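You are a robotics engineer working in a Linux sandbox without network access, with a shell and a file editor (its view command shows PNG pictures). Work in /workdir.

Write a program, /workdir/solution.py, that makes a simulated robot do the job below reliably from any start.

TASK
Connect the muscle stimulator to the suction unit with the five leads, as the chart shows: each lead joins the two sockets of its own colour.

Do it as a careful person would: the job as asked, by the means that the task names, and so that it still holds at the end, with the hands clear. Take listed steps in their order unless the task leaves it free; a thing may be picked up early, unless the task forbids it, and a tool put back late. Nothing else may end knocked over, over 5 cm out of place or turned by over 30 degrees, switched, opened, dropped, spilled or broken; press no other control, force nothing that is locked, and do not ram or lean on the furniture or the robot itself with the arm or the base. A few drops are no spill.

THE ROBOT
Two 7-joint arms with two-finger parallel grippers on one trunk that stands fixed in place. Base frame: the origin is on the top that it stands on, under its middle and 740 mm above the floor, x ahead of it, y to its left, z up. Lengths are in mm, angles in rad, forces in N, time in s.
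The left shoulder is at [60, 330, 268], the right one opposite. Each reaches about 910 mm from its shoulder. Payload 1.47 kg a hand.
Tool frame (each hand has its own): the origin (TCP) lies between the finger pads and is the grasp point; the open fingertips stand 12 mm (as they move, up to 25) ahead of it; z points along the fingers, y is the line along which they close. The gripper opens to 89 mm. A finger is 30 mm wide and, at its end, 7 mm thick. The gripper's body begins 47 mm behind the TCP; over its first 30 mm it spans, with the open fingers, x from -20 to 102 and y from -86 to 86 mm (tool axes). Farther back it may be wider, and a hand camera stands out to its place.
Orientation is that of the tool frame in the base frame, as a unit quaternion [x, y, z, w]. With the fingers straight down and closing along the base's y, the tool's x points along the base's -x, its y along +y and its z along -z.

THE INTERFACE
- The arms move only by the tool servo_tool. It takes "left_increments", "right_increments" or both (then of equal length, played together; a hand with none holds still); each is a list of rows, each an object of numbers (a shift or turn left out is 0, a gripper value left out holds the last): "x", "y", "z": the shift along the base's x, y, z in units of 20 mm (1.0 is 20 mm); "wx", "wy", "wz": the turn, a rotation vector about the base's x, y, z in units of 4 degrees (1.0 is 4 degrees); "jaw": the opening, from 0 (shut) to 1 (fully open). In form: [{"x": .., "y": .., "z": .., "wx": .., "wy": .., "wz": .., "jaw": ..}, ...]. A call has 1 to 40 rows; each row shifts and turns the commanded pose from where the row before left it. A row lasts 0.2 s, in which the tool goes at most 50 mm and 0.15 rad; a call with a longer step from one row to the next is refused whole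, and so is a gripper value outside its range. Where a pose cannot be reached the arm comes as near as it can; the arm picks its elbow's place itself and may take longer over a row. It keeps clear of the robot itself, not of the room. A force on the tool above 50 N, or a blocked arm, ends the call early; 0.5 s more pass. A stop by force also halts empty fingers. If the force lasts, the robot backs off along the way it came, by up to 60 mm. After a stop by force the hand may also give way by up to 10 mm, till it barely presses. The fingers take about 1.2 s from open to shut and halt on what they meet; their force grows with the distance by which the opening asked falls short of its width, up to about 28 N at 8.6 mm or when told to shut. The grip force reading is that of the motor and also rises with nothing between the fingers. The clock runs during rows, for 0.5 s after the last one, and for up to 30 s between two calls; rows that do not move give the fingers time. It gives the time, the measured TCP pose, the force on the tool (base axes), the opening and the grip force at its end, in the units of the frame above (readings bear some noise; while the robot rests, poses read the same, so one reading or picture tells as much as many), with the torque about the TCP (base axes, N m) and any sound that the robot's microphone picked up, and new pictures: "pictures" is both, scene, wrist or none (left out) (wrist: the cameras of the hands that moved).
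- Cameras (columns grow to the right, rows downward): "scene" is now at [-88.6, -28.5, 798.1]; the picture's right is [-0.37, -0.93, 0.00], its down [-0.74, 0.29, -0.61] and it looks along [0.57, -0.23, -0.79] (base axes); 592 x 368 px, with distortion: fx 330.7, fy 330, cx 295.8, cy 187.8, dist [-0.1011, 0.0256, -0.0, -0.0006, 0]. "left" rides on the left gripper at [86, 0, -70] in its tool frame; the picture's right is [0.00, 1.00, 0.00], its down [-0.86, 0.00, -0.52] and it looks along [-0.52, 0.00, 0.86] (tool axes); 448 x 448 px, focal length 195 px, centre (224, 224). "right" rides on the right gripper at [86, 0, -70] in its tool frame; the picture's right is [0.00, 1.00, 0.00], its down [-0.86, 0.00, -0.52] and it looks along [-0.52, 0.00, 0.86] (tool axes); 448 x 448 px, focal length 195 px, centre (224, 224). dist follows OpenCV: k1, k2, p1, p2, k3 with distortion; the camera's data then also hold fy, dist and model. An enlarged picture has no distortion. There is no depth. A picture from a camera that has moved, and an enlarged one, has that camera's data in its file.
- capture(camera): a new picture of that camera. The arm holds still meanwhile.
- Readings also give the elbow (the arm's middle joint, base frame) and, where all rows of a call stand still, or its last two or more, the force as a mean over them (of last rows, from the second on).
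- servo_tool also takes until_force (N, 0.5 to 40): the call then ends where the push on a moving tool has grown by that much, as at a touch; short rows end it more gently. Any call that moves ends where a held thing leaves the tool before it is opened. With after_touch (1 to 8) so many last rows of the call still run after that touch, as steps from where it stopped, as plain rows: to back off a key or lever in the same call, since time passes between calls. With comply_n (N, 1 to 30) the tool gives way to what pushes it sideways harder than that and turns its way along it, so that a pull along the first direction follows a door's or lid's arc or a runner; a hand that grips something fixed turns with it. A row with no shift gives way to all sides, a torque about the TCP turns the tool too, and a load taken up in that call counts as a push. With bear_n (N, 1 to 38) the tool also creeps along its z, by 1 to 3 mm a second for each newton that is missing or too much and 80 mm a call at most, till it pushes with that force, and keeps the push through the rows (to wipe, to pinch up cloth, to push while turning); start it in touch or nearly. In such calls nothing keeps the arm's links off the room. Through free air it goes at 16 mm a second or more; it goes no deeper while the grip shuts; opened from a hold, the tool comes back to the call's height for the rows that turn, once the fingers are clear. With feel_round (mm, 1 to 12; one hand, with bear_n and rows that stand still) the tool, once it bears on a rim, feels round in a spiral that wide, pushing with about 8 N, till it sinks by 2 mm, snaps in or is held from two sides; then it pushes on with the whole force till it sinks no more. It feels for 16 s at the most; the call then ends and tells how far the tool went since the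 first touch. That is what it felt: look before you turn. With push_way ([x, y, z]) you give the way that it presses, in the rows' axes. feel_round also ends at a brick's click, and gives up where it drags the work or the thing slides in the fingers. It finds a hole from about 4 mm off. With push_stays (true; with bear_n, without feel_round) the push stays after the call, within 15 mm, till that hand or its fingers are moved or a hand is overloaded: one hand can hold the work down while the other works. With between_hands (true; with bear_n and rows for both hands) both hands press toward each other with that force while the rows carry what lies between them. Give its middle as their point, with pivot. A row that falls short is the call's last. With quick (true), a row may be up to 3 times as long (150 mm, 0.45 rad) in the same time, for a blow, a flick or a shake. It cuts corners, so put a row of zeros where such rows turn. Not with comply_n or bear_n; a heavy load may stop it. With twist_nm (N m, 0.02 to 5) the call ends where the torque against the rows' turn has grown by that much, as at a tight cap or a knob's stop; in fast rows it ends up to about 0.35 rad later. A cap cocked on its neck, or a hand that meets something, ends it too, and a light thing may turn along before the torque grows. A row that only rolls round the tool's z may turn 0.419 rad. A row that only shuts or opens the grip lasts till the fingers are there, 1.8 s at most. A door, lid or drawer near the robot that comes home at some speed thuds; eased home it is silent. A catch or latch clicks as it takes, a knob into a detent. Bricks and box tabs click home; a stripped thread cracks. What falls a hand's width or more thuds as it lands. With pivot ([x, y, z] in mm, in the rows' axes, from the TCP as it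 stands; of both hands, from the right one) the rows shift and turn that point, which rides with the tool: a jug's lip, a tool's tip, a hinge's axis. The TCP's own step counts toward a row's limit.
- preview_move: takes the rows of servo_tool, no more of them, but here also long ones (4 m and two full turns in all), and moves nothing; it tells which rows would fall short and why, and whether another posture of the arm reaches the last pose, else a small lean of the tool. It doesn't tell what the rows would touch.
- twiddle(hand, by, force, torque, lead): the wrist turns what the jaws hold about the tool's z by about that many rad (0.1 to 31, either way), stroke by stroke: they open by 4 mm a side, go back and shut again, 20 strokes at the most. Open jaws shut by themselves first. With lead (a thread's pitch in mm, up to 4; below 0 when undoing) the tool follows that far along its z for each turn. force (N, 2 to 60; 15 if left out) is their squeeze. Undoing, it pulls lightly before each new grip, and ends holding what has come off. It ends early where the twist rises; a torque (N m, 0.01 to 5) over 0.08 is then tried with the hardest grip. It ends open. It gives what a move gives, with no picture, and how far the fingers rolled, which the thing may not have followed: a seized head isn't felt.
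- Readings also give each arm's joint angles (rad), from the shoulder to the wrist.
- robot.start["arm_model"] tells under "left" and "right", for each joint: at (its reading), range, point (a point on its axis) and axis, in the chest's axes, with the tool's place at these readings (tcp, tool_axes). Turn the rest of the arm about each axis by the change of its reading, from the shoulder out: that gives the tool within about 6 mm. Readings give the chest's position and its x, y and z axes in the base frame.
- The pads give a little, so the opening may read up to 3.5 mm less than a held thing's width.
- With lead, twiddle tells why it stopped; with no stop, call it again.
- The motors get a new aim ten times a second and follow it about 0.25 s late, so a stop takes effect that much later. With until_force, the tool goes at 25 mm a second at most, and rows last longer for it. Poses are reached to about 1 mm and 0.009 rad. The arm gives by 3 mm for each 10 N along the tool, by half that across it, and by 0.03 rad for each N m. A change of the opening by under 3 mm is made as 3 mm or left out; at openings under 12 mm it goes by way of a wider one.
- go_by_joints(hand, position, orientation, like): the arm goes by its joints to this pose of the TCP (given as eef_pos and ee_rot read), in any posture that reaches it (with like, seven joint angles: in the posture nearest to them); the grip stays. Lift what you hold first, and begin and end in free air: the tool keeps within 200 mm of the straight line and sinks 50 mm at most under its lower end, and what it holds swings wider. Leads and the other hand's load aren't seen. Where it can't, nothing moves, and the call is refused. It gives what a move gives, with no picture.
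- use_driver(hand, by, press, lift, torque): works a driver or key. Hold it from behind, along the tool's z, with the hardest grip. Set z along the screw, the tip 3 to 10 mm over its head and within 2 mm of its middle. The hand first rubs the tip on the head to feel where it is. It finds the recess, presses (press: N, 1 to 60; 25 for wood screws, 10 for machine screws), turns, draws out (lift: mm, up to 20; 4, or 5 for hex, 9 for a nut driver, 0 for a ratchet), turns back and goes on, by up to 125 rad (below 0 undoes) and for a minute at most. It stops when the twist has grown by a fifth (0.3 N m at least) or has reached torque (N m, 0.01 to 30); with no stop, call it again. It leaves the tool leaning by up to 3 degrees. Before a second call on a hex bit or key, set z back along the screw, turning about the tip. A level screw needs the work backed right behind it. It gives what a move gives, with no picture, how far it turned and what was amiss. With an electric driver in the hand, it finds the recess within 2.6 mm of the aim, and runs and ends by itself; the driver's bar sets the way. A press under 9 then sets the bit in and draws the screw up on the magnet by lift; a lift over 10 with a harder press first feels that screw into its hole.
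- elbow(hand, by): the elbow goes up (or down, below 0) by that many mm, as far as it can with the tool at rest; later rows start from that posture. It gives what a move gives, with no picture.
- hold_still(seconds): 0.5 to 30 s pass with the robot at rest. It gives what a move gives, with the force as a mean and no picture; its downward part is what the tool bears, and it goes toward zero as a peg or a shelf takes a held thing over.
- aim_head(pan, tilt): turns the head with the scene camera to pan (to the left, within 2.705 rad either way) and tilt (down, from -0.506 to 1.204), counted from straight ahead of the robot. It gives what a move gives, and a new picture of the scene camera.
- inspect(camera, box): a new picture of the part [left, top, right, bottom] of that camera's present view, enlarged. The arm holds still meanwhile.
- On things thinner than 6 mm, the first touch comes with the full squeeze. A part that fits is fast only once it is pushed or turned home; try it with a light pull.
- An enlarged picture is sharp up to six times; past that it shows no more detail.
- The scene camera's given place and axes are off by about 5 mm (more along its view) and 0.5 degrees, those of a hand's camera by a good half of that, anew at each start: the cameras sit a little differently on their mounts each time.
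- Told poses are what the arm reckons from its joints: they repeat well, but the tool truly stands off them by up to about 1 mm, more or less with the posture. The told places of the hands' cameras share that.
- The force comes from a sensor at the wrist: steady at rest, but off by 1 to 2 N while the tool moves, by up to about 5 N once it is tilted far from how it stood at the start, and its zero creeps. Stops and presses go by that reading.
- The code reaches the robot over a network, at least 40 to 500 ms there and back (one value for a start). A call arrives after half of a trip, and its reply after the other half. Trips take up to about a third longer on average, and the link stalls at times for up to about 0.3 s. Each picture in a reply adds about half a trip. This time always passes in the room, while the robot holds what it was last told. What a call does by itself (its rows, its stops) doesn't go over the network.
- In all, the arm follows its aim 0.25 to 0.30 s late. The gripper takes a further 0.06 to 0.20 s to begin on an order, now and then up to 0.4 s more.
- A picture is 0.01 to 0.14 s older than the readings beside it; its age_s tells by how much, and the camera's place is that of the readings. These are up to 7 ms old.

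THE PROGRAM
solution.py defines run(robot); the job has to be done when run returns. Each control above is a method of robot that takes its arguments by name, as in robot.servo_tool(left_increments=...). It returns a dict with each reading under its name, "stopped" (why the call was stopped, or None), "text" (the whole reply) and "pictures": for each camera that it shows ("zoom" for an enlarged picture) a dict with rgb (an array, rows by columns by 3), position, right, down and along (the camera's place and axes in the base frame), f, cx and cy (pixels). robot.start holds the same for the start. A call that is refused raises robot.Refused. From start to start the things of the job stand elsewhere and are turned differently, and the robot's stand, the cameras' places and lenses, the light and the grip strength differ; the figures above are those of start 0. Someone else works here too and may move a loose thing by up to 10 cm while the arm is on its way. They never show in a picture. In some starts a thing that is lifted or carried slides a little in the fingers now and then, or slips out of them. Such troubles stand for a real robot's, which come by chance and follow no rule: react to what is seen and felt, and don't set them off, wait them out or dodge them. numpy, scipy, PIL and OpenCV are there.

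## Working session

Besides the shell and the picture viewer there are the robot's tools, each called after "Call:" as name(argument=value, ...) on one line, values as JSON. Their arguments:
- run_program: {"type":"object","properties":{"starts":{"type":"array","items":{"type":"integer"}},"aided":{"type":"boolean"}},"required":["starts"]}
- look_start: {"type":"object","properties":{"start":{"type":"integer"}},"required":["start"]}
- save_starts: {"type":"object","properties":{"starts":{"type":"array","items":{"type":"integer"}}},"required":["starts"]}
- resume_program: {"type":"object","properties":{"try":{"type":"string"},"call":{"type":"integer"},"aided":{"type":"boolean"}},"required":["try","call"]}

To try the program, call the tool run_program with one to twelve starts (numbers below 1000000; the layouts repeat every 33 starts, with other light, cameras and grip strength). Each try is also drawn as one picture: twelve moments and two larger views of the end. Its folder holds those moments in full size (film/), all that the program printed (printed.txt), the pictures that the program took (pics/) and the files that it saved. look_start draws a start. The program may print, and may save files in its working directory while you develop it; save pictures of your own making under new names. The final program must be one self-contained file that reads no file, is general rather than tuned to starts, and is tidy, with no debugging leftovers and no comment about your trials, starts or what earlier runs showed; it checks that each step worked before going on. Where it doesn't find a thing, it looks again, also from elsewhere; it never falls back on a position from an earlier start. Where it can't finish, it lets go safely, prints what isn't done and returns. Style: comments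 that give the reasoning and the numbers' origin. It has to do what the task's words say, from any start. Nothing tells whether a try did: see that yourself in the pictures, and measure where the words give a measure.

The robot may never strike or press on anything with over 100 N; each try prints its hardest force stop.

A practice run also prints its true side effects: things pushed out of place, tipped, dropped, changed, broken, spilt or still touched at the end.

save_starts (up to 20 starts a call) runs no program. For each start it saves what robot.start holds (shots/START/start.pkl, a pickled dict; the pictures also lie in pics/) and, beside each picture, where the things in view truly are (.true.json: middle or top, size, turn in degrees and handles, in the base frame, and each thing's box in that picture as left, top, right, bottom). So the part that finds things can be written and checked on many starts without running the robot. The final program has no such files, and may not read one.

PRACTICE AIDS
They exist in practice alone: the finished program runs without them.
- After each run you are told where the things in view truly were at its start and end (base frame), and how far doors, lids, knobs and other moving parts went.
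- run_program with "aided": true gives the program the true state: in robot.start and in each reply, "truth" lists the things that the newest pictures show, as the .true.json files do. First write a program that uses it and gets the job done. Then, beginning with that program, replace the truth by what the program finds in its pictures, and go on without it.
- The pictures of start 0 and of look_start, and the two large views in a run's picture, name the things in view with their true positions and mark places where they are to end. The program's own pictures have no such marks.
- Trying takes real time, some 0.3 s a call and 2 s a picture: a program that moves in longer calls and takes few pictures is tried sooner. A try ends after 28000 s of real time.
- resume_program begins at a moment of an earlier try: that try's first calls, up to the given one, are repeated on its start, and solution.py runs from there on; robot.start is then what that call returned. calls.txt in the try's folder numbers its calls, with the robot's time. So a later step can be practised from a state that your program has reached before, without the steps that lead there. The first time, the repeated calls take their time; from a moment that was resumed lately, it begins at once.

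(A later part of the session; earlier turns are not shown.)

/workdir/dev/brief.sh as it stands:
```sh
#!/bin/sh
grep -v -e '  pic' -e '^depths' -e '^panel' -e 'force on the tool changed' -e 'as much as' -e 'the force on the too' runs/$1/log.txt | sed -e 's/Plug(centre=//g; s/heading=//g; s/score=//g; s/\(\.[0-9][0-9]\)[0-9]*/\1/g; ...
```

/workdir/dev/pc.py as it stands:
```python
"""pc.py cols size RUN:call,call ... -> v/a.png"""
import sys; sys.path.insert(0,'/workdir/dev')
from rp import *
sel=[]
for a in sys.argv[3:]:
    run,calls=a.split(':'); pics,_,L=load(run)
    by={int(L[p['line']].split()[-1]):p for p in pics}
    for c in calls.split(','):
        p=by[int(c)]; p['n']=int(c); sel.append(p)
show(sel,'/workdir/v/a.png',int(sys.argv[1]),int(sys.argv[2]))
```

Call:
run_program(starts=[332,333,335,344,358,359,362,337,340,343,351,355])

```text
start 332: the program ran to its end; ended at 542 s after 346 calls; force stops 0; side effects: none; picture: runs/029_start332/film.png
truly, at the start (base frame, mm): red lead middle [425.0, -411.0, 13.0]; red plug middle [198.0, -383.0, 17.0], turned 83.0 degrees; red plug middle [652.0, -440.0, 17.0], turned 84.0 degrees; yellow lead middle [432.0, -350.0, 13.0]; yellow plug middle [206.0, -321.0, 17.0], turned 83.0 degrees; yellow plug middle [660.0, -378.0, 17.0], turned -98.0 degrees; blue lead middle [421.0, -442.0, 13.0]; blue plug middle [194.0, -413.0, 17.0], turned 85.0 degrees; blue plug middle [648.0, -471.0, 17.0], turned -98.0 degrees; green lead middle [437.0, -319.0, 13.0]; green plug middle [210.0, -290.0, 17.0], turned 83.0 degrees; green plug middle [663.0, -348.0, 17.0], turned -97.0 degrees; black lead middle [428.0, -380.0, 13.0]; black plug middle [202.0, -352.0, 17.0], turned 87.0 degrees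; black plug middle [656.0, -409.0, 17.0], turned -98.0 degrees; wiring chart middle [433.0, 13.0, 133.0], turned -17.0 degrees
truly, at the end (base frame, mm): red lead middle [374.0, -384.0, 33.0]; red plug middle [226.0, -277.0, 50.0], turned -6.0 degrees; red plug middle [528.0, -315.0, 50.0], turned 180.0 degrees; yellow lead middle [398.0, -388.0, 28.0]; yellow plug middle [270.0, -282.0, 50.0], turned 170.0 degrees; yellow plug middle [485.0, -309.0, 50.0], turned -8.0 degrees; blue lead middle [448.0, -394.0, 30.0]; blue plug middle [314.0, -289.0, 49.0], turned 19.0 degrees; blue plug middle [616.0, -326.0, 50.0], turned -10.0 degrees; green lead middle [433.0, -390.0, 28.0]; green plug middle [356.0, -294.0, 50.0], turned -6.0 degrees; green plug middle [572.0, -321.0, 50.0], turned -7.0 degrees; black lead middle [500.0, -409.0, 31.0]; black plug middle [401.0, -299.0, 50.0], turned 1.0 degrees; black plug middle [659.0, -331.0, 50.0], turned -7.0 degrees; muscle stimulator middle [323.0, -219.0, 59.0], turned -7.0 degrees
All ten plugs are home.

start 333: the program ran to its end; ended at 548 s after 346 calls; force stops 0; side effects: none; picture: runs/029_start333/film.png
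truly, at the start (base frame, mm): red lead middle [452.0, -433.0, 13.0]; red plug middle [223.0, -434.0, 17.0], turned 91.0 degrees; red plug middle [681.0, -432.0, 17.0], turned 91.0 degrees; yellow lead middle [451.0, -371.0, 13.0]; yellow plug middle [223.0, -372.0, 17.0], turned 91.0 degrees; blue lead middle [452.0, -464.0, 13.0]; blue plug middle [223.0, -464.0, 17.0], turned -94.0 degrees; blue plug middle [681.0, -463.0, 17.0], turned -91.0 degrees; green lead middle [452.0, -340.0, 13.0]; green plug middle [223.0, -341.0, 17.0], turned 91.0 degrees; green plug middle [680.0, -339.0, 17.0], turned -90.0 degrees; black lead middle [451.0, -401.0, 13.0]; black plug middle [223.0, -402.0, 17.0], turned -121.0 degrees; black plug middle [681.0, -401.0, 17.0], turned -91.0 degrees; wiring chart middle [487.0, -58.0, 133.0], turned -1.0 degrees; muscle stimulator middle [321.0, -252.0, 59.0], turned 0.0 degrees
truly, at the end (base frame, mm): red lead middle [393.0, -418.0, 33.0]; red plug middle [237.0, -326.0, 50.0], turned 3.0 degrees; red plug middle [541.0, -325.0, 50.0], turned -8.0 degrees; yellow lead middle [409.0, -421.0, 28.0]; yellow plug middle [281.0, -325.0, 50.0], turned 177.0 degrees; yellow plug middle [497.0, -325.0, 50.0], turned -1.0 degrees; blue lead middle [472.0, -415.0, 29.0]; blue plug middle [325.0, -325.0, 50.0], turned 22.0 degrees; blue plug middle [629.0, -324.0, 50.0], turned -2.0 degrees; green lead middle [464.0, -412.0, 27.0]; green plug middle [368.0, -326.0, 50.0], turned 4.0 degrees; green plug middle [585.0, -324.0, 50.0], turned 1.0 degrees; black lead middle [526.0, -423.0, 30.0]; black plug middle [413.0, -325.0, 50.0], turned 78.0 degrees; black plug middle [673.0, -324.0, 50.0], turned 0.0 degrees; muscle stimulator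 middle [325.0, -256.0, 59.0], turned 0.0 degrees
All ten plugs are home.

start 335: the program ran to its end; ended at 579 s after 351 calls; force stops 0; side effects: none; picture: runs/029_start335/film.png
truly, at the start (base frame, mm): red lead middle [405.0, -477.0, 13.0]; red plug middle [178.0, -447.0, 17.0], turned 83.0 degrees; red plug middle [632.0, -506.0, 17.0], turned 84.0 degrees; yellow lead middle [413.0, -415.0, 13.0]; yellow plug middle [186.0, -385.0, 17.0], turned 83.0 degrees; yellow plug middle [640.0, -445.0, 17.0], turned -99.0 degrees; blue lead middle [401.0, -508.0, 13.0]; blue plug middle [174.0, -477.0, 17.0], turned 85.0 degrees; blue plug middle [628.0, -537.0, 17.0], turned -99.0 degrees; green lead middle [417.0, -384.0, 13.0]; green plug middle [190.0, -354.0, 17.0], turned 83.0 degrees; green plug middle [644.0, -415.0, 17.0], turned -98.0 degrees; black lead middle [409.0, -445.0, 13.0]; black plug middle [182.0, -416.0, 17.0], turned 86.0 degrees; black plug middle [636.0, -476.0, 17.0], turned -98.0 degrees; wiring chart middle [479.0, -113.0, 133.0], turned -10.0 degrees
truly, at the end (base frame, mm): red lead middle [349.0, -453.0, 34.0]; red plug middle [207.0, -342.0, 50.0], turned 171.0 degrees; red plug middle [509.0, -382.0, 50.0], turned -174.0 degrees; yellow lead middle [367.0, -459.0, 28.0]; yellow plug middle [250.0, -348.0, 50.0], turned 161.0 degrees; yellow plug middle [465.0, -376.0, 50.0], turned -9.0 degrees; blue lead middle [427.0, -462.0, 29.0]; blue plug middle [295.0, -353.0, 50.0], turned 20.0 degrees; blue plug middle [596.0, -393.0, 50.0], turned -10.0 degrees; green lead middle [419.0, -459.0, 27.0]; green plug middle [337.0, -360.0, 50.0], turned 2.0 degrees; green plug middle [552.0,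 -388.0, 50.0], turned -7.0 degrees; black lead middle [480.0, -478.0, 31.0]; black plug middle [381.0, -365.0, 50.0], turned -2.0 degrees; black plug middle [639.0, -399.0, 50.0], turned -8.0 degrees; muscle stimulator middle [304.0, -285.0, 59.0], turned -8.0 degrees
All ten plugs are home.

start 344: the program ran to its end; ended at 556 s after 353 calls; force stops 0; side effects: none; picture: runs/029_start344/film.png
truly, at the start (base frame, mm): red lead middle [403.0, -396.0, 13.0]; red plug middle [177.0, -359.0, 17.0], turned 81.0 degrees; red plug middle [629.0, -434.0, 17.0], turned 82.0 degrees; yellow lead middle [413.0, -335.0, 13.0]; yellow plug middle [188.0, -297.0, 17.0], turned 81.0 degrees; yellow plug middle [639.0, -373.0, 17.0], turned -101.0 degrees; blue lead middle [398.0, -427.0, 13.0]; blue plug middle [172.0, -389.0, 17.0], turned 83.0 degrees; blue plug middle [624.0, -464.0, 17.0], turned -100.0 degrees; green lead middle [418.0, -304.0, 13.0]; green plug middle [193.0, -267.0, 17.0], turned 81.0 degrees; green plug middle [644.0, -342.0, 17.0], turned -100.0 degrees; black lead middle [408.0, -365.0, 13.0]; black plug middle [182.0, -328.0, 17.0], turned 84.0 degrees; black plug middle [634.0, -403.0, 17.0], turned -100.0 degrees; wiring chart middle [482.0, -30.0, 133.0], turned -8.0 degrees
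truly, at the end (base frame, mm): red lead middle [349.0, -370.0, 34.0]; red plug middle [210.0, -254.0, 50.0], turned 170.0 degrees; red plug middle [510.0, -304.0, 50.0], turned -167.0 degrees; yellow lead middle [365.0, -378.0, 28.0]; yellow plug middle [253.0, -261.0, 50.0], turned 166.0 degrees; yellow plug middle [467.0, -297.0, 50.0], turned -11.0 degrees; blue lead middle [428.0, -383.0, 28.0]; blue plug middle [297.0, -269.0, 50.0], turned 156.0 degrees; blue plug middle [597.0, -319.0, 50.0], turned -14.0 degrees; green lead middle [420.0, -380.0, 27.0]; green plug middle [340.0, -277.0, 50.0], turned 34.0 degrees; green plug middle [554.0, -312.0, 50.0], turned -5.0 degrees; black lead middle [478.0, -398.0, 30.0]; black plug middle [384.0, -283.0, 50.0], turned 11.0 degrees; black plug middle [640.0, -326.0, 50.0], turned -10.0 degrees; muscle stimulator middle [309.0, -200.0, 59.0], turned -10.0 degrees
All ten plugs are home.

start 358: the program ran to its end; ended at 608 s after 342 calls; force stops 0; side effects: none; picture: runs/029_start358/film.png
truly, at the start (base frame, mm): red lead middle [476.0, -232.0, 13.0]; red plug middle [250.0, -272.0, 17.0], turned 101.0 degrees; red plug middle [701.0, -192.0, 17.0], turned 101.0 degrees; yellow lead middle [465.0, -171.0, 13.0]; yellow plug middle [240.0, -211.0, 17.0], turned 100.0 degrees; yellow plug middle [690.0, -131.0, 17.0], turned -81.0 degrees; blue lead middle [481.0, -263.0, 13.0]; blue plug middle [256.0, -302.0, 17.0], turned 102.0 degrees; blue plug middle [706.0, -223.0, 17.0], turned -81.0 degrees; green lead middle [460.0, -140.0, 13.0]; green plug middle [234.0, -180.0, 17.0], turned 100.0 degrees; green plug middle [685.0, -101.0, 17.0], turned -80.0 degrees; black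 lead middle [470.0, -201.0, 13.0]; black plug middle [245.0, -241.0, 17.0], turned 104.0 degrees; black plug middle [696.0, -162.0, 17.0], turned -81.0 degrees; wiring chart middle [372.0, 132.0, 133.0], turned 14.0 degrees
truly, at the end (base frame, mm): red lead middle [419.0, -222.0, 34.0]; red plug middle [246.0, -162.0, 50.0], turned 10.0 degrees; red plug middle [546.0, -110.0, 50.0], turned -69.0 degrees; yellow lead middle [444.0, -219.0, 29.0]; yellow plug middle [289.0, -156.0, 50.0], turned 14.0 degrees; yellow plug middle [503.0, -117.0, 50.0], turned 10.0 degrees; blue lead middle [491.0, -210.0, 30.0]; blue plug middle [333.0, -147.0, 50.0], turned 17.0 degrees; blue plug middle [633.0, -96.0, 50.0], turned 8.0 degrees; green lead middle [479.0, -208.0, 28.0]; green plug middle [376.0, -139.0, 50.0], turned 10.0 degrees; green plug middle [590.0, -103.0, 50.0], turned 10.0 degrees; black lead middle [547.0, -209.0, 31.0]; black plug middle [420.0, -133.0, 50.0], turned 21.0 degrees; black plug middle [676.0, -87.0, 50.0], turned 10.0 degrees; muscle stimulator middle [321.0, -79.0, 59.0], turned 10.0 degrees
All ten plugs are home.

start 359: the program ran to its end; ended at 635 s after 353 calls; force stops 0; side effects: none; picture: runs/029_start359/film.png
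truly, at the start (base frame, mm): red lead middle [635.0, -368.0, 13.0]; red plug middle [448.0, -499.0, 17.0], turned 126.0 degrees; red plug middle [823.0, -237.0, 17.0], turned 126.0 degrees; yellow lead middle [600.0, -318.0, 13.0]; yellow plug middle [413.0, -448.0, 17.0], turned 125.0 degrees; yellow plug middle [787.0, -186.0, 17.0], turned -56.0 degrees; blue lead middle [654.0, -394.0, 13.0]; blue plug middle [466.0, -525.0, 17.0], turned -59.0 degrees; blue plug middle [841.0, -262.0, 17.0], turned -56.0 degrees; green lead middle [582.0, -292.0, 13.0]; green plug middle [395.0, -423.0, 17.0], turned 125.0 degrees; green plug middle [770.0, -161.0, 17.0], turned -55.0 degrees; black lead middle [617.0, -342.0, 13.0]; black plug middle [430.0, -474.0, 17.0], turned -86.0 degrees; black plug middle [805.0, -211.0, 17.0], turned -56.0 degrees; wiring chart middle [387.0, -21.0, 133.0], turned 15.0 degrees
truly, at the end (base frame, mm): red lead middle [578.0, -390.0, 33.0]; red plug middle [396.0, -406.0, 50.0], turned 38.0 degrees; red plug middle [645.0, -231.0, 50.0], turned -101.0 degrees; yellow lead middle [599.0, -381.0, 28.0]; yellow plug middle [432.0, -380.0, 50.0], turned 43.0 degrees; yellow plug middle [609.0, -256.0, 50.0], turned 35.0 degrees; blue lead middle [640.0, -345.0, 29.0]; blue plug middle [468.0, -355.0, 50.0], turned 45.0 degrees; blue plug middle [717.0, -181.0, 50.0], turned 31.0 degrees; green lead middle [632.0, -350.0, 27.0]; green plug middle [504.0, -330.0, 50.0], turned -151.0 degrees; green plug middle [682.0, -206.0, 50.0], turned 37.0 degrees; black lead middle [690.0, -320.0, 30.0]; black plug middle [540.0, -304.0, 50.0], turned 174.0 degrees; black plug middle [753.0, -155.0, 50.0], turned 35.0 degrees; muscle stimulator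 middle [428.0, -298.0, 59.0], turned 35.0 degrees
All ten plugs are home.

start 362: the program ran to its end; ended at 580 s after 391 calls; force stops 0; side effects: none; picture: runs/029_start362/film.png
truly, at the start (base frame, mm): red lead middle [510.0, -198.0, 13.0]; red plug middle [289.0, -257.0, 17.0], turned 105.0 degrees; red plug middle [731.0, -139.0, 17.0], turned 106.0 degrees; yellow lead middle [494.0, -139.0, 13.0]; yellow plug middle [273.0, -197.0, 17.0], turned 105.0 degrees; yellow plug middle [715.0, -80.0, 17.0], turned -76.0 degrees; blue lead middle [519.0, -229.0, 13.0]; blue plug middle [297.0, -287.0, 17.0], turned 107.0 degrees; blue plug middle [739.0, -169.0, 17.0], turned -76.0 degrees; green lead middle [486.0, -108.0, 13.0]; green plug middle [265.0, -167.0, 17.0], turned 105.0 degrees; green plug middle [707.0, -50.0, 17.0], turned -75.0 degrees; black lead middle [502.0, -168.0, 13.0]; black plug middle [281.0, -227.0, 17.0], turned 109.0 degrees; black plug middle [723.0, -109.0, 17.0], turned -76.0 degrees; muscle stimulator middle [338.0, -57.0, 59.0], turned 15.0 degrees
truly, at the end (base frame, mm): red lead middle [452.0, -195.0, 34.0]; red plug middle [276.0, -148.0, 50.0], turned 17.0 degrees; red plug middle [570.0, -71.0, 50.0], turned -152.0 degrees; yellow lead middle [478.0, -189.0, 29.0]; yellow plug middle [318.0, -137.0, 50.0], turned 16.0 degrees; yellow plug middle [528.0, -82.0, 50.0], turned 15.0 degrees; blue lead middle [522.0, -177.0, 30.0]; blue plug middle [361.0, -126.0, 50.0], turned 95.0 degrees; blue plug middle [655.0, -49.0, 50.0], turned 11.0 degrees; green lead middle [513.0, -173.0, 28.0]; green plug middle [403.0, -115.0, 50.0], turned -172.0 degrees; green plug middle [613.0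, -59.0, 50.0], turned 15.0 degrees; black lead middle [579.0, -169.0, 30.0]; black plug middle [446.0, -103.0, 50.0], turned 125.0 degrees; black plug middle [698.0, -37.0, 50.0], turned 14.0 degrees; muscle stimulator middle [343.0, -59.0, 59.0], turned 15.0 degrees
All ten plugs are home.

start 337: the program ran to its end; ended at 520 s after 344 calls; force stops 0; side effects: none; picture: runs/029_start337/film.png
truly, at the start (base frame, mm): red lead middle [490.0, -283.0, 13.0]; red plug middle [267.0, -330.0, 17.0], turned 102.0 degrees; red plug middle [714.0, -236.0, 17.0], turned 102.0 degrees; yellow lead middle [477.0, -222.0, 13.0]; yellow plug middle [254.0, -269.0, 17.0], turned 102.0 degrees; yellow plug middle [702.0, -175.0, 17.0], turned -79.0 degrees; blue lead middle [497.0, -313.0, 13.0]; blue plug middle [273.0, -360.0, 17.0], turned -83.0 degrees; blue plug middle [721.0, -266.0, 17.0], turned -79.0 degrees; green lead middle [471.0, -192.0, 13.0]; green plug middle [248.0, -239.0, 17.0], turned 102.0 degrees; green plug middle [695.0, -145.0, 17.0], turned -78.0 degrees; black lead middle [484.0, -252.0, 13.0]; black plug middle [260.0, -299.0, 17.0], turned -110.0 degrees; black plug middle [708.0, -205.0, 17.0], turned -80.0 degrees; wiring chart middle [439.0, 116.0, 133.0], turned 25.0 degrees
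truly, at the end (base frame, mm): red lead middle [433.0, -275.0, 34.0]; red plug middle [258.0, -221.0, 50.0], turned 12.0 degrees; red plug middle [556.0, -160.0, 50.0], turned -47.0 degrees; yellow lead middle [457.0, -271.0, 29.0]; yellow plug middle [300.0, -212.0, 50.0], turned 153.0 degrees; yellow plug middle [513.0, -168.0, 50.0], turned 12.0 degrees; blue lead middle [504.0, -261.0, 30.0]; blue plug middle [344.0, -204.0, 50.0], turned 33.0 degrees; blue plug middle [641.0, -141.0, 50.0], turned 10.0 degrees; green lead middle [493.0, -260.0, 28.0]; green plug middle [386.0, -194.0, 50.0], turned 25.0 degrees; green plug middle [598.0, -150.0, 50.0], turned 12.0 degrees; black lead middle [560.0, -258.0, 31.0]; black plug middle [430.0, -185.0, 50.0], turned 178.0 degrees; black plug middle [684.0, -132.0, 50.0], turned 12.0 degrees; muscle stimulator middle [330.0, -135.0, 59.0], turned 12.0 degrees
All ten plugs are home.

start 340: the program ran to its end; ended at 658 s after 345 calls; force stops 0; side effects: none; picture: runs/029_start340/film.png
truly, at the start (base frame, mm): red lead middle [493.0, -255.0, 13.0]; red plug middle [266.0, -280.0, 17.0], turned 97.0 degrees; red plug middle [721.0, -230.0, 17.0], turned 97.0 degrees; yellow lead middle [486.0, -194.0, 13.0]; yellow plug middle [259.0, -219.0, 17.0], turned 97.0 degrees; yellow plug middle [714.0, -169.0, 17.0], turned -85.0 degrees; blue lead middle [497.0, -286.0, 13.0]; blue plug middle [269.0, -311.0, 17.0], turned -88.0 degrees; blue plug middle [724.0, -261.0, 17.0], turned -84.0 degrees; green lead middle [483.0, -163.0, 13.0]; green plug middle [256.0, -188.0, 17.0], turned 97.0 degrees; green plug middle [710.0, -138.0, 17.0], turned -84.0 degrees; black lead middle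 [489.0, -224.0, 13.0]; black plug middle [262.0, -249.0, 17.0], turned -115.0 degrees; black plug middle [717.0, -199.0, 17.0], turned -85.0 degrees; wiring chart middle [430.0, 147.0, 133.0], turned 19.0 degrees
truly, at the end (base frame, mm): red lead middle [435.0, -245.0, 34.0]; red plug middle [269.0, -171.0, 50.0], turned 9.0 degrees; red plug middle [572.0, -138.0, 50.0], turned -164.0 degrees; yellow lead middle [452.0, -247.0, 28.0]; yellow plug middle [313.0, -166.0, 50.0], turned 171.0 degrees; yellow plug middle [528.0, -143.0, 50.0], turned 5.0 degrees; blue lead middle [515.0, -235.0, 28.0]; blue plug middle [357.0, -161.0, 50.0], turned 115.0 degrees; blue plug middle [659.0, -129.0, 50.0], turned -1.0 degrees; green lead middle [508.0, -234.0, 27.0]; green plug middle [400.0, -157.0, 50.0], turned 10.0 degrees; green plug middle [616.0, -133.0, 50.0], turned 7.0 degrees; black lead middle [569.0, -238.0, 31.0]; black plug middle [444.0, -152.0, 50.0], turned 17.0 degrees; black plug middle [703.0, -124.0, 50.0], turned 6.0 degrees; muscle stimulator middle [350.0, -92.0, 59.0], turned 6.0 degrees
All ten plugs are home.

start 343: the program ran to its end; ended at 548 s after 342 calls; force stops 0; side effects: none; picture: runs/029_start343/film.png
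truly, at the start (base frame, mm): red lead middle [418.0, -398.0, 13.0]; red plug middle [191.0, -375.0, 17.0], turned 85.0 degrees; red plug middle [646.0, -420.0, 17.0], turned 85.0 degrees; yellow lead middle [424.0, -336.0, 13.0]; yellow plug middle [197.0, -314.0, 17.0], turned 85.0 degrees; yellow plug middle [652.0, -359.0, 17.0], turned -97.0 degrees; blue lead middle [416.0, -429.0, 13.0]; blue plug middle [188.0, -406.0, 17.0], turned -100.0 degrees; blue plug middle [643.0, -451.0, 17.0], turned -96.0 degrees; green lead middle [428.0, -305.0, 13.0]; green plug middle [200.0, -283.0, 17.0], turned 85.0 degrees; green plug middle [655.0, -328.0, 17.0], turned -96.0 degrees; black lead middle [421.0, -366.0, 13.0]; black plug middle [194.0, -344.0, 17.0], turned -127.0 degrees; black plug middle [649.0, -390.0, 17.0], turned -97.0 degrees; wiring chart middle [460.0, -25.0, 133.0], turned -10.0 degrees
truly, at the end (base frame, mm): red lead middle [362.0, -375.0, 33.0]; red plug middle [216.0, -268.0, 50.0], turned 161.0 degrees; red plug middle [519.0, -299.0, 50.0], turned -34.0 degrees; yellow lead middle [382.0, -382.0, 28.0]; yellow plug middle [260.0, -272.0, 50.0], turned 170.0 degrees; yellow plug middle [475.0, -295.0, 50.0], turned -30.0 degrees; blue lead middle [440.0, -382.0, 28.0]; blue plug middle [304.0, -277.0, 50.0], turned 122.0 degrees; blue plug middle [606.0, -308.0, 50.0], turned -16.0 degrees; green lead middle [431.0, -380.0, 27.0]; green plug middle [347.0, -281.0, 50.0], turned 3.0 degrees; green plug middle [563.0, -303.0, 50.0], turned -5.0 degrees; black lead middle [493.0, -395.0, 30.0]; black plug middle [391.0, -286.0, 50.0], turned 117.0 degrees; black plug middle [650.0, -312.0, 50.0], turned -6.0 degrees; muscle stimulator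 middle [311.0, -208.0, 59.0], turned -6.0 degrees
All ten plugs are home.

start 351: the program ran to its end; ended at 532 s after 341 calls; force stops 0; side effects: none; picture: runs/029_start351/film.png
truly, at the start (base frame, mm): red lead middle [485.0, -363.0, 13.0]; red plug middle [257.0, -383.0, 17.0], turned 95.0 degrees; red plug middle [712.0, -343.0, 17.0], turned 96.0 degrees; yellow lead middle [479.0, -301.0, 13.0]; yellow plug middle [251.0, -321.0, 17.0], turned 95.0 degrees; yellow plug middle [707.0, -281.0, 17.0], turned -86.0 degrees; blue lead middle [488.0, -394.0, 13.0]; blue plug middle [259.0, -413.0, 17.0], turned 97.0 degrees; blue plug middle [715.0, -374.0, 17.0], turned -86.0 degrees; green lead middle [477.0, -270.0, 13.0]; green plug middle [249.0, -290.0, 17.0], turned 95.0 degrees; green plug middle [704.0, -250.0, 17.0], turned -85.0 degrees; black lead middle [481.0, -331.0, 13.0]; black plug middle [254.0, -352.0, 17.0], turned 99.0 degrees; black plug middle [710.0, -312.0, 17.0], turned -86.0 degrees; wiring chart middle [463.0, 29.0, 133.0], turned 14.0 degrees
truly, at the end (base frame, mm): red lead middle [424.0, -352.0, 33.0]; red plug middle [261.0, -273.0, 50.0], turned 12.0 degrees; red plug middle [564.0, -247.0, 50.0], turned -12.0 degrees; yellow lead middle [441.0, -354.0, 28.0]; yellow plug middle [305.0, -270.0, 50.0], turned 171.0 degrees; yellow plug middle [521.0, -251.0, 50.0], turned 4.0 degrees; blue lead middle [505.0, -343.0, 29.0]; blue plug middle [349.0, -266.0, 50.0], turned 151.0 degrees; green lead middle [497.0, -342.0, 27.0]; green plug middle [393.0, -262.0, 50.0], turned 7.0 degrees; green plug middle [608.0, -243.0, 50.0], turned 6.0 degrees; black lead middle [558.0, -347.0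, 30.0]; black plug middle [437.0, -258.0, 50.0], turned 26.0 degrees; muscle stimulator middle [343.0, -196.0, 59.0], turned 5.0 degrees; electrotherapy board middle [480.0, -275.0, 5.0], turned 5.0 degrees; wiring chart middle [463.0, 29.0, 133.0], turned 14.0 degrees
All ten plugs are home.

start 355: the program ran to its end; ended at 539 s after 344 calls; force stops 0; side effects: none; picture: runs/029_start355/film.png
truly, at the start (base frame, mm): red lead middle [489.0, -395.0, 13.0]; red plug middle [262.0, -428.0, 17.0], turned 99.0 degrees; red plug middle [715.0, -361.0, 17.0], turned 99.0 degrees; yellow lead middle [479.0, -334.0, 13.0]; yellow plug middle [253.0, -367.0, 17.0], turned 99.0 degrees; yellow plug middle [706.0, -300.0, 17.0], turned -83.0 degrees; blue lead middle [493.0, -426.0, 13.0]; blue plug middle [267.0, -459.0, 17.0], turned -86.0 degrees; blue plug middle [719.0, -392.0, 17.0], turned -82.0 degrees; green lead middle [475.0, -303.0, 13.0]; green plug middle [249.0, -336.0, 17.0], turned 99.0 degrees; black lead middle [483.0, -364.0, 13.0]; black plug middle [258.0, -398.0, 17.0], turned -113.0 degrees; black plug middle [710.0, -330.0, 17.0], turned -83.0 degrees; wiring chart middle [393.0, -24.0, 133.0], turned 12.0 degrees; suction unit middle [591.0, -197.0, 59.0], turned 8.0 degrees
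truly, at the end (base frame, mm): red lead middle [430.0, -384.0, 33.0]; red plug middle [260.0, -319.0, 50.0], turned 9.0 degrees; red plug middle [560.0, -275.0, 50.0], turned -144.0 degrees; yellow lead middle [456.0, -380.0, 29.0]; yellow plug middle [303.0, -313.0, 50.0], turned 41.0 degrees; yellow plug middle [517.0, -281.0, 50.0], turned 8.0 degrees; blue lead middle [504.0, -374.0, 30.0]; blue plug middle [347.0, -307.0, 49.0], turned 173.0 degrees; blue plug middle [648.0, -263.0, 50.0], turned 2.0 degrees; green lead middle [494.0, -372.0, 28.0]; green plug middle [390.0, -300.0, 50.0], turned 14.0 degrees; green plug middle [605.0, -270.0, 50.0], turned 9.0 degrees; black lead middle [559.0, -374.0, 31.0]; black plug middle [434.0, -294.0, 50.0], turned 38.0 degrees; black plug middle [691.0, -256.0, 50.0], turned 8.0 degrees; muscle stimulator middle [337.0, -238.0, 59.0], turned 8.0 degrees
All ten plugs are home.
```

```bash
cd /workdir; for f in runs/029_*/log.txt; do echo "$f: missed $(grep -c ^missed $f) behind $(grep -c ^behind $f) aside $(grep -c ^aside $f) refused $(grep -c 'swing refused' $f) passed $(grep -c passed $f) off $(grep -c ^off $f) heard: $(grep ^heard $f | sort | uniq -c | tr -s ' \n' ' ')"; done; grep -h ^aside runs/029_*/log.txt | tr '\n' ' '; python3 dev/st.py 'runs/029_*/log.txt'; cp v/a.png v/b.png; ls runs/029_start351 runs/029_start351/film
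```

```text
runs/029_start332/log.txt: missed 0 behind 0 aside 2 refused 0 passed 0 off 0 heard:  10 heard snap 
runs/029_start333/log.txt: missed 0 behind 0 aside 2 refused 0 passed 0 off 0 heard:  10 heard snap 
runs/029_start335/log.txt: missed 0 behind 0 aside 2 refused 0 passed 0 off 0 heard:  10 heard snap 
runs/029_start337/log.txt: missed 0 behind 0 aside 2 refused 0 passed 0 off 0 heard:  10 heard snap 
runs/029_start340/log.txt: missed 0 behind 0 aside 2 refused 1 passed 0 off 0 heard:  10 heard snap 
runs/029_start343/log.txt: missed 0 behind 0 aside 2 refused 0 passed 0 off 0 heard:  10 heard snap 
runs/029_start344/log.txt: missed 0 behind 0 aside 2 refused 2 passed 0 off 0 heard:  10 heard snap 
runs/029_start351/log.txt: missed 0 behind 0 aside 2 refused 0 passed 0 off 0 heard:  10 heard snap 
runs/029_start355/log.txt: missed 0 behind 0 aside 2 refused 0 passed 0 off 0 heard:  10 heard snap 
runs/029_start358/log.txt: missed 0 behind 0 aside 2 refused 0 passed 0 off 0 heard:  10 heard snap 
runs/029_start359/log.txt: missed 0 behind 0 aside 2 refused 4 passed 0 off 2 heard:  10 heard snap 
runs/029_start362/log.txt: missed 6 behind 0 aside 2 refused 0 passed 0 off 0 heard:  10 heard snap 
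aside [ -4.52 -37.78   0.  ] aside [ -4.   -44.41   0.  ] aside [  2.14 -34.8    0.  ] aside [  1.01 -45.23   0.  ] aside [ -3.73 -34.14   0.  ] aside [ -8.81 -44.16   0.  ] aside [  7.68 -31.1    0.  ] aside [ 12.18 -43.5    0.  ] aside [  4.52 -31.87   0.  ] aside [  8.07 -44.19   0.  ] aside [ -2.42 -32.79   0.  ] aside [ -1.43 -45.11   0.  ] aside [ -4.15 -34.42   0.  ] aside [ -6.91 -45.8    0.  ] aside [  3.7  -34.15   0.  ] aside [  6.42 -45.63   0.  ] aside [  8.28 -40.66   0.  ] aside [  8.29 -48.99   0.  ] aside [  6.37 -37.83   0.  ] aside [ 10.03 -43.96   0.  ] aside [ 19.51 -33.85   0.  ] aside [ 27.24 -43.01   0.  ] aside [ 11.34 -36.1    0.  ] aside [ 13.31 -43.98   0.  ] -5 7 81 [-0.31  0.08  1.88 -0.41 -0.22 -0.02  1.16 -0.07 -0.2   0.02 -0.13  0.54] [0.26 0.23 1.98 1.97 0.26 0.19 1.82 1.68 0.43 0.38 0.38 1.65]
7 17 19 [-0.18 -0.03  1.54 -0.01 -0.14 -0.06  0.97  0.36 -0.01  0.05 -0.01  0.73] [0.21 0.23 2.03 2.13 0.35 0.23 1.78 1.54 0.41 0.43 0.35 2.19]
17 40 19 [-0.09  0.2   0.66 -0.52 -0.01  0.13 -0.01  0.13  0.26  0.31  0.08  0.05] [0.22 0.28 1.33 1.02 0.29 0.3  1.24 1.24 0.49 0.23 0.44 2.21]
runs/029_start351:
calls.txt
film
film.png
log.txt
pics
printed.txt
solution.py

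runs/029_start351/film:
00_0s.png
01_24s.png
02_50s.png
03_81s.png
04_106s.png
05_136s.png
06_168s.png
07_211s.png
08_264s.png
09_350s.png
10_434s.png
11_532s.png
```

View /workdir/runs/029_start351/film.png

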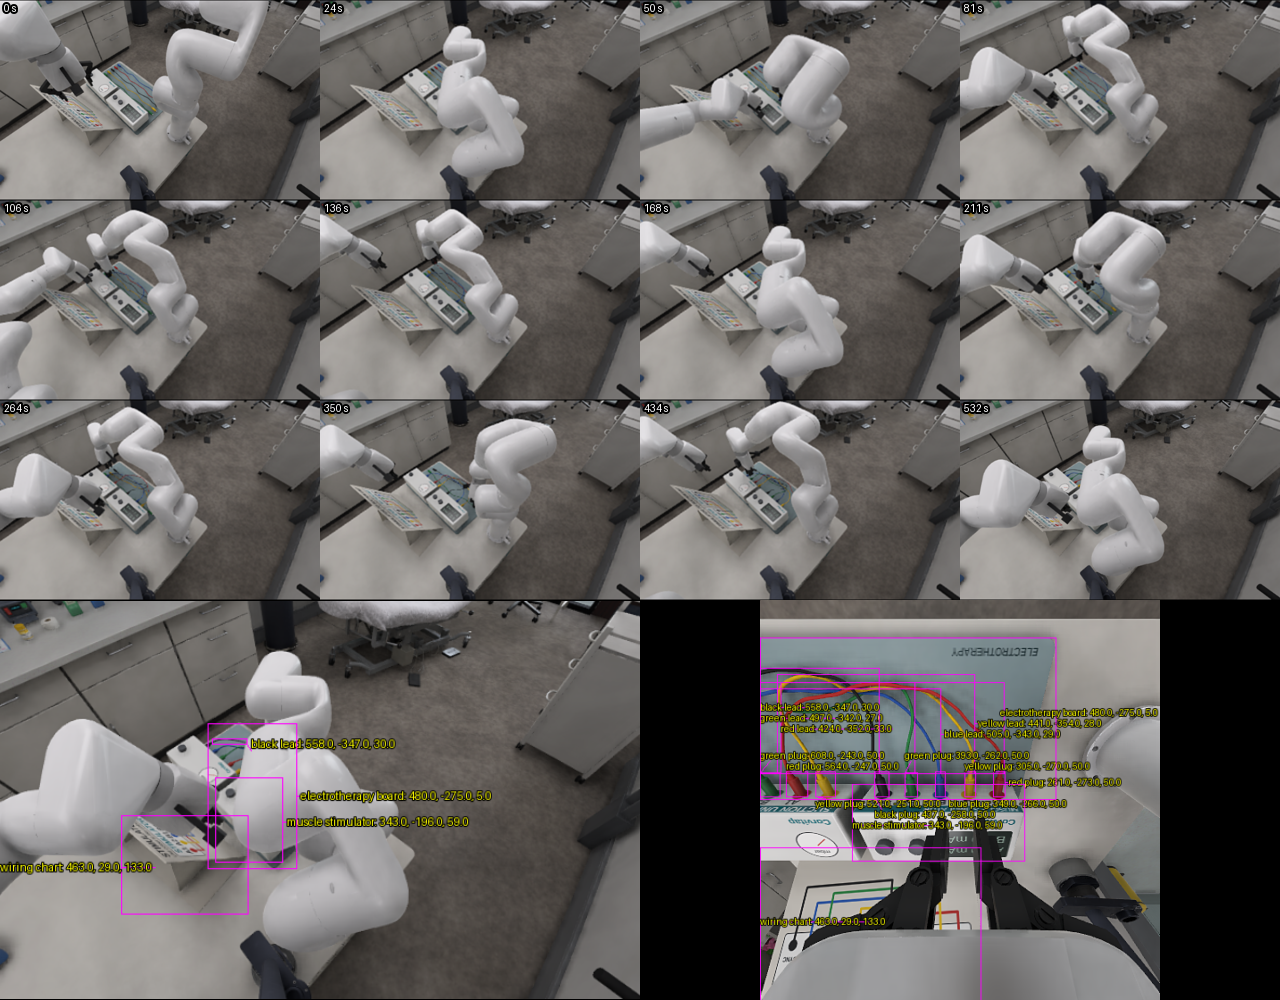

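View /workdir/v/b.png

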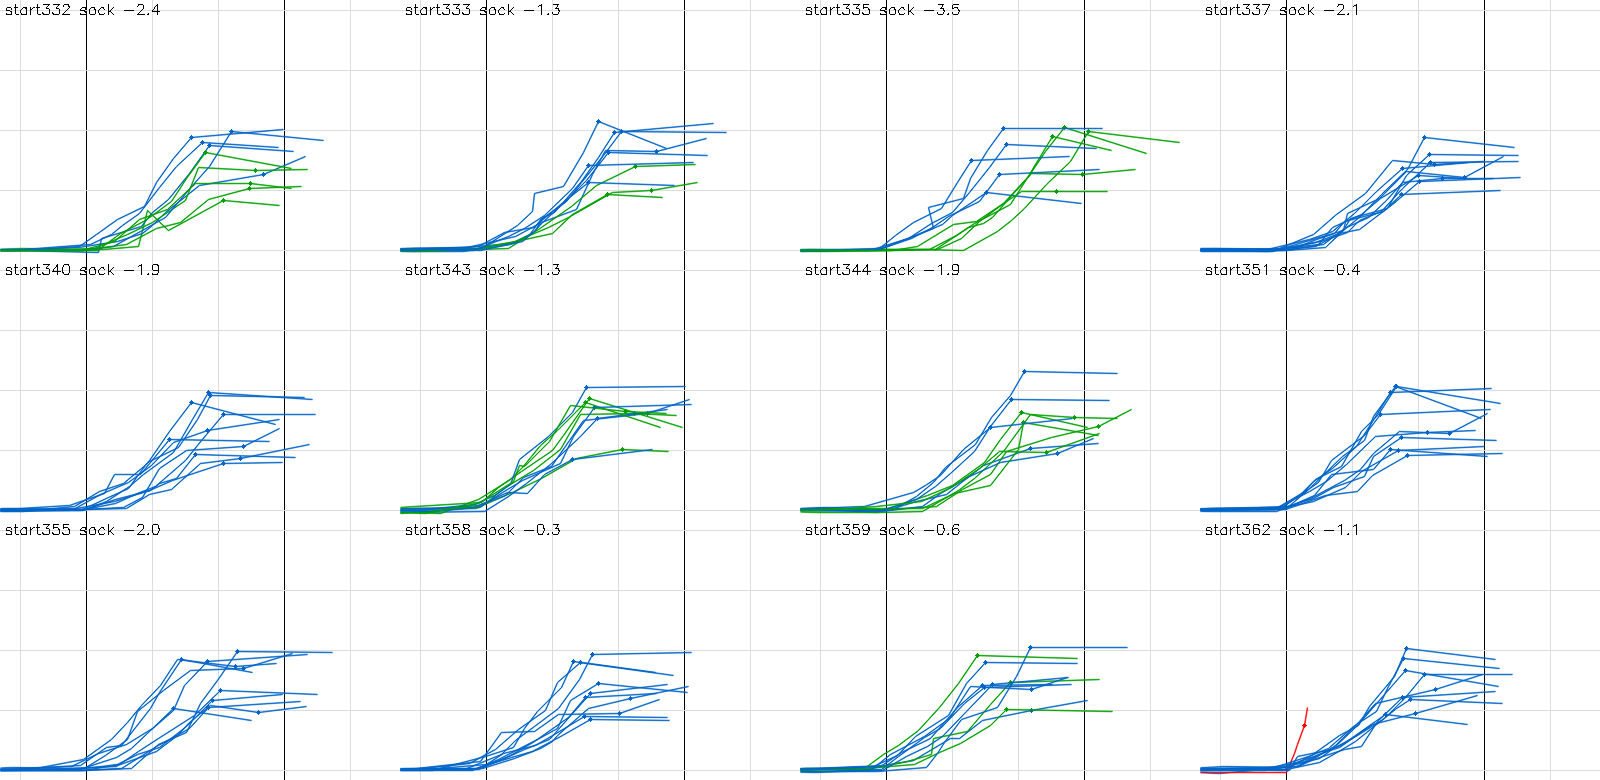

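```bash
cd /workdir && dev/brief.sh 029_start362 130 | grep -v "^swing\|^occupied\|^hold" | awk '/^ press/{printf "(%s,%s) ",$2,$3; next}{print}' | grep -B14 -A16 -m1 missed; grep -n -B12 -m1 "^missed" runs/029_start362/log.txt | grep pic;  grep -A14 "^missed" runs/029_start362/log.txt | tail -15; grep -B3 -A3 "^off\|refused" runs/029_start359/log.txt | cut -c1-150 | head -70
```

```text
(13.88,9.66) push True 9.66 13.88 [-0.1 -2.6 -0.1]
== plug_in 1 blue 71.10
plug [ 716.35 -181.72] 30.80 0.93 near [(([ 715.57, -182.25]), (31.0), (0.95))]
others []
grasp [30.5 0. 0. ] 18.50 True
down [0.07 0.14 0.9 ] [-0.4 0.4 0. ]
shut 13.60 28.10 [-0.6 0.4 0.4]
stopped left stopped in row 14 (l [0.1 0.2 0.4]
touch [ 0.4 -1.79 -2.29]
held [-15.8 6.1 31.3] [ 1.3 -1.59 -2.09] [ 0.5 0.51 -0.15 1.75 0.54 0.74 -2.88]
in hand [-0.46 -0.05 -0.58] -2.31 0.74
socket [-0.02 -0.77] 0.92
seat [105.11 -0. 0. ]
(0.00,-6.08) (-0.43,-3.39) (-0.34,0.02) (2.81,0.40) (4.23,0.52) (7.49,0.86) (10.46,0.98) push False 0.98 10.46 [ 0.4 -0.5 1.2]
missed [-0. -0. -2.5]
(0.00,-6.11) (-0.30,-2.81) (-0.04,-0.17) (2.53,0.28) (4.08,0.14) (7.42,0.02) (12.49,0.57) push False 0.57 12.49 [-0.2 -0.8 1.9]
missed [0. 0. 2.5]
(0.00,-6.04) (0.32,-2.87) (2.37,-0.75) (4.09,-0.70) (6.76,-0.97) (10.77,-0.97) push False -0.97 10.77 [ 0.9 -1.3 -0.3]
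missed [-0. -0. -5.]
(0.00,-5.89) (0.19,-3.83) (1.53,-1.22) (4.97,-1.22) (7.41,-1.24) (10.10,-1.30) push False -1.30 10.10 [ 0.5 -1.1 -0.5]
missed [0. 0. 5.]
(0.00,-6.44) (-0.10,-3.43) (1.55,-1.30) (3.79,-1.51) (6.64,-1.34) (11.47,-1.39) push False -1.39 11.47 [ 0.3 -1.1 -0.2]
missed [-0. -0. -7.5]
(0.00,-5.69) (-0.17,-2.62) (2.07,-1.32) (4.42,-1.34) (7.92,-1.48) (11.23,-1.26) push False -1.26 11.23 [ 0.6 -0.9 0.3]
missed [2.41 0.65 0. ]
(0.00,-6.44) (0.00,-3.83) (1.27,-1.08) (3.44,-0.85) (4.94,-0.18) (8.51,2.00) (12.21,2.48) (16.83,3.41) heard snap
(17.50,7.79) push True 7.79 17.50 [ 1.1 -0.6 -1. ]
== plug_in 1 red 170.10
plug [ 733.48 -140.96] 14.67 0.92 near [(([ 732.66, -141. ]), (14.0), (0.95))]
others [([-0., 31.])]
grasp [14.35 0. 0. ] 18.50 True
64-   pic 65
missed [2.41 0.65 0.  ]
   press 0.00 -6.44 [-0.22  0.4 ] [0. 0.] 0.00
   press 0.00 -3.83 [0.63 0.1 ] [0. 0.] 3.00
   press 1.27 -1.08 [-0.32 -0.2 ] [-1.07  0.2 ] 6.00
   press 3.44 -0.85 [ 0.14 -0.3 ] [-0.31  0.2 ] 8.10
   press 4.94 -0.18 [-0.46  0.7 ] [-1.65  0.3 ] 11.18
   press 8.51 2.00 [0.71 1.  ] [-1.47 -1.  ] 16.18
   press 12.21 2.48 [0.58 1.1 ] [-3.5 -2.2] 21.18
   press 16.83 3.41 [0.95 1.  ] [-5.17 -2.5 ] 26.18
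heard snap
   press 17.50 7.79 [0.7 0.9] [-3.48 -6.  ] 31.18
push True 7.79 17.50 [ 1.1 -0.6 -1. ]
== plug_in 1 red 170.10
swing right [ 0.22  0.6   0.19  1.28 -0.02  1.27  1.7 ]
   pic 133
   press 15.40 8.26 [-0.06  0.  ] [-2.57 -0.9 ] 22.45
push True 8.26 15.40 [-1.9  1.1  0.5]
== plug_in 1 yellow 296.90
swing refused
swing refused
swing right [0.07 0.78 0.09 0.97 0.06 1.35 1.07]
   pic 173
panel [ 0.56 -0.96  0.  ] 0.71
--
   pic 204
panel [ 0.48 -0.71  0.  ] 0.66
occupied {0, 1, 3}
off 92.90 [0.1  1.11 0.02 0.45 0.13 1.64 1.6 ]
off 85.12 [0.09 1.16 0.06 0.37 0.12 1.68 1.68]
   pic 208
plug [ 771.92 -162.6 ] 34.49 0.76 near [(([ 774.38, -158.99]), (34.0), (0.6651131463050842))]
others []
--
heard snap
   press 14.19 7.56 [0.01 0.1 ] [-3.08  0.9 ] 20.08
push True 7.56 14.19 [ 2.4  2.5 -0.5]
swing refused
swing refused
swing right [ 2.75 -1.   -2.    1.03 -0.86  1.46  1.46]
   pic 348
panel [ 0.74 -1.35 -0.  ] 0.58
```

```bash
cd /workdir && sed -n 60,100p runs/029_start362/log.txt; sed -n '/== lay_out/,/== plug_in 0 green/p' runs/029_start359/log.txt | cut -c1-150; tail -32 runs/029_start359/log.txt | cut -c1-120 | grep -v press; sed -n 203,210p runs/029_start359/calls.txt; python3 dev/pc.py 3 500 029_start362:65,56,133 029_start359:208,348,204
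```

```text
hold [621.1   62.49 120.89] [ 15.11   0.   -20.  ]
stopped left stopped in row 14 (l [0.1 0.2 0.4]
touch [ 0.4  -1.79 -2.29]
held [-15.8   6.1  31.3] [ 1.3  -1.59 -2.09] [ 0.5   0.51 -0.15  1.75  0.54  0.74 -2.88]
   pic 65
in hand [-0.46 -0.05 -0.58] -2.31 0.74
socket [-0.02 -0.77] 0.92
seat [105.11  -0.     0.  ]
   press 0.00 -6.08 [-0.64  0.3 ] [0. 0.] 0.00
   press -0.43 -3.39 [0.5 0.5] [0.32 0.2 ] 3.00
   press -0.34 0.02 [0.09 0.  ] [-0.11 -0.1 ] 6.00
   press 2.81 0.40 [-0.01 -0.3 ] [-0.34  0.  ] 8.10
   press 4.23 0.52 [-0.35 -0.2 ] [ 0.31 -0.5 ] 10.20
   press 7.49 0.86 [-0.24  0.2 ] [-0.26 -0.5 ] 13.70
   press 10.46 0.98 [-0.17  0.1 ] [ 0.39 -0.8 ] 17.39
push False 0.98 10.46 [ 0.4 -0.5  1.2]
missed [-0.  -0.  -2.5]
   press 0.00 -6.11 [ 0.4 -0.3] [0. 0.] 0.00
   press -0.30 -2.81 [-0.8  0.5] [-0.33  0.2 ] 3.00
   press -0.04 -0.17 [ 0.15 -0.3 ] [ 0.22 -0.9 ] 6.00
   press 2.53 0.28 [-0.08  0.  ] [-0.99  1.  ] 8.10
   press 4.08 0.14 [ 0.16 -0.1 ] [ 1.28 -0.2 ] 10.20
   press 7.42 0.02 [0.09 0.2 ] [-1.69  1.9 ] 14.11
   press 12.49 0.57 [-0.16 -0.6 ] [-1.3  2.1] 18.41
push False 0.57 12.49 [-0.2 -0.8  1.9]
missed [0.  0.  2.5]
   press 0.00 -6.04 [-0.86 -0.2 ] [0. 0.] 0.00
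   press 0.32 -2.87 [0.15 0.3 ] [ 0.02 -0.3 ] 3.00
   press 2.37 -0.75 [0.3 0.9] [-0.43  0.4 ] 6.00
   press 4.09 -0.70 [0.5 0.6] [ 2.11 -2.  ] 8.10
   press 6.76 -0.97 [0.26 0.8 ] [-0.68 -2.5 ] 10.99
   press 10.77 -0.97 [0.26 0.7 ] [-1.15 -4.3 ] 14.58
push False -0.97 10.77 [ 0.9 -1.3 -0.3]
missed [-0. -0. -5.]
   press 0.00 -5.89 [0.45 0.5 ] [0. 0.] 0.00
   press 0.19 -3.83 [-0.73 -0.4 ] [-0.05  0.1 ] 3.00
   press 1.53 -1.22 [0.12 0.  ] [-0.1  0.4] 6.00
   press 4.97 -1.22 [ 0.12 -0.1 ] [-0.41  0.3 ] 8.10
   press 7.41 -1.24 [0.02 0.  ] [-2.1  1.7] 11.04
   press 10.10 -1.30 [-0.17  0.3 ] [-0.97 -0.1 ] 14.58
push False -1.30 10.10 [ 0.5 -1.1 -0.5]
== lay_out 1 green 353.80
swing right [0.14 0.72 0.01 1.07 0.03 1.26 1.1 ]
   pic 204
panel [ 0.48 -0.71  0.  ] 0.66
occupied {0, 1, 3}
off 92.90 [0.1  1.11 0.02 0.45 0.13 1.64 1.6 ]
off 85.12 [0.09 1.16 0.06 0.37 0.12 1.68 1.68]
   pic 208
plug [ 771.92 -162.6 ] 34.49 0.76 near [(([ 774.38, -158.99]), (34.0), (0.6651131463050842))]
others []
aside [ 19.51 -33.85   0.  ]
grasp [33.6 25.  24. ] 18.50 False
down [ 0.71 -0.31 -0.19] [-0.6  0.2  2.4]
shut 13.90 27.80 [-0.8  0.2  3.8]
   pic 219
plug [ 794.58 -192.59] 33.60 0.67 near [(([ 792.84, -197.53]), (32.0), (0.9014859366416931))]
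others [([-10., -28.])]
== plug_in 0 green 388.60
grasp [183.68   0.     0.  ] 18.50 True
down [0.42 0.37 0.5 ] [0.1 0.1 0.1]
shut 13.90 27.90 [ 0.1 -0.1  0. ]
hold [ 331.7  -312.44  120.89] [ 34.94   0.   -20.  ]
stopped left stopped in row 13 (l [-0.6 -0.3  0.2]
touch [ 1.   -1.36 -1.49]
held [-5.3 16.6 32.1] [ 1.4  -2.96 -1.69] [ 0.78  0.74  0.52  1.51 -0.67  0.68 -0.95]
   pic 330
in hand [-0.57 -0.05 -0.4 ] -1.02 0.69
socket [-0.32 -0.66] 0.97
seat [124.94  -0.11   0.  ]
heard snap
push True 7.56 14.19 [ 2.4  2.5 -0.5]
swing refused
swing refused
swing right [ 2.75 -1.   -2.    1.03 -0.86  1.46  1.46]
   pic 348
panel [ 0.74 -1.35 -0.  ] 0.58
occupied {0, 1, 2, 3, 4}
swing right [-0.27 -0.1   0.04  2.2   0.07  1.11  0.7 ]
   pic 352
panel [ 0.48 -0.86  0.  ] 0.64
occupied {0, 1, 2, 3, 4}
PRINT All ten plugs are home.
203 364.3 s servo_tool
204 365.5 s servo_tool
205 369.1 s servo_tool
206 369.5 s inspect
207 372.2 s servo_tool
208 375.0 s servo_tool
209 376.3 s servo_tool
210 377.5 s servo_tool
```

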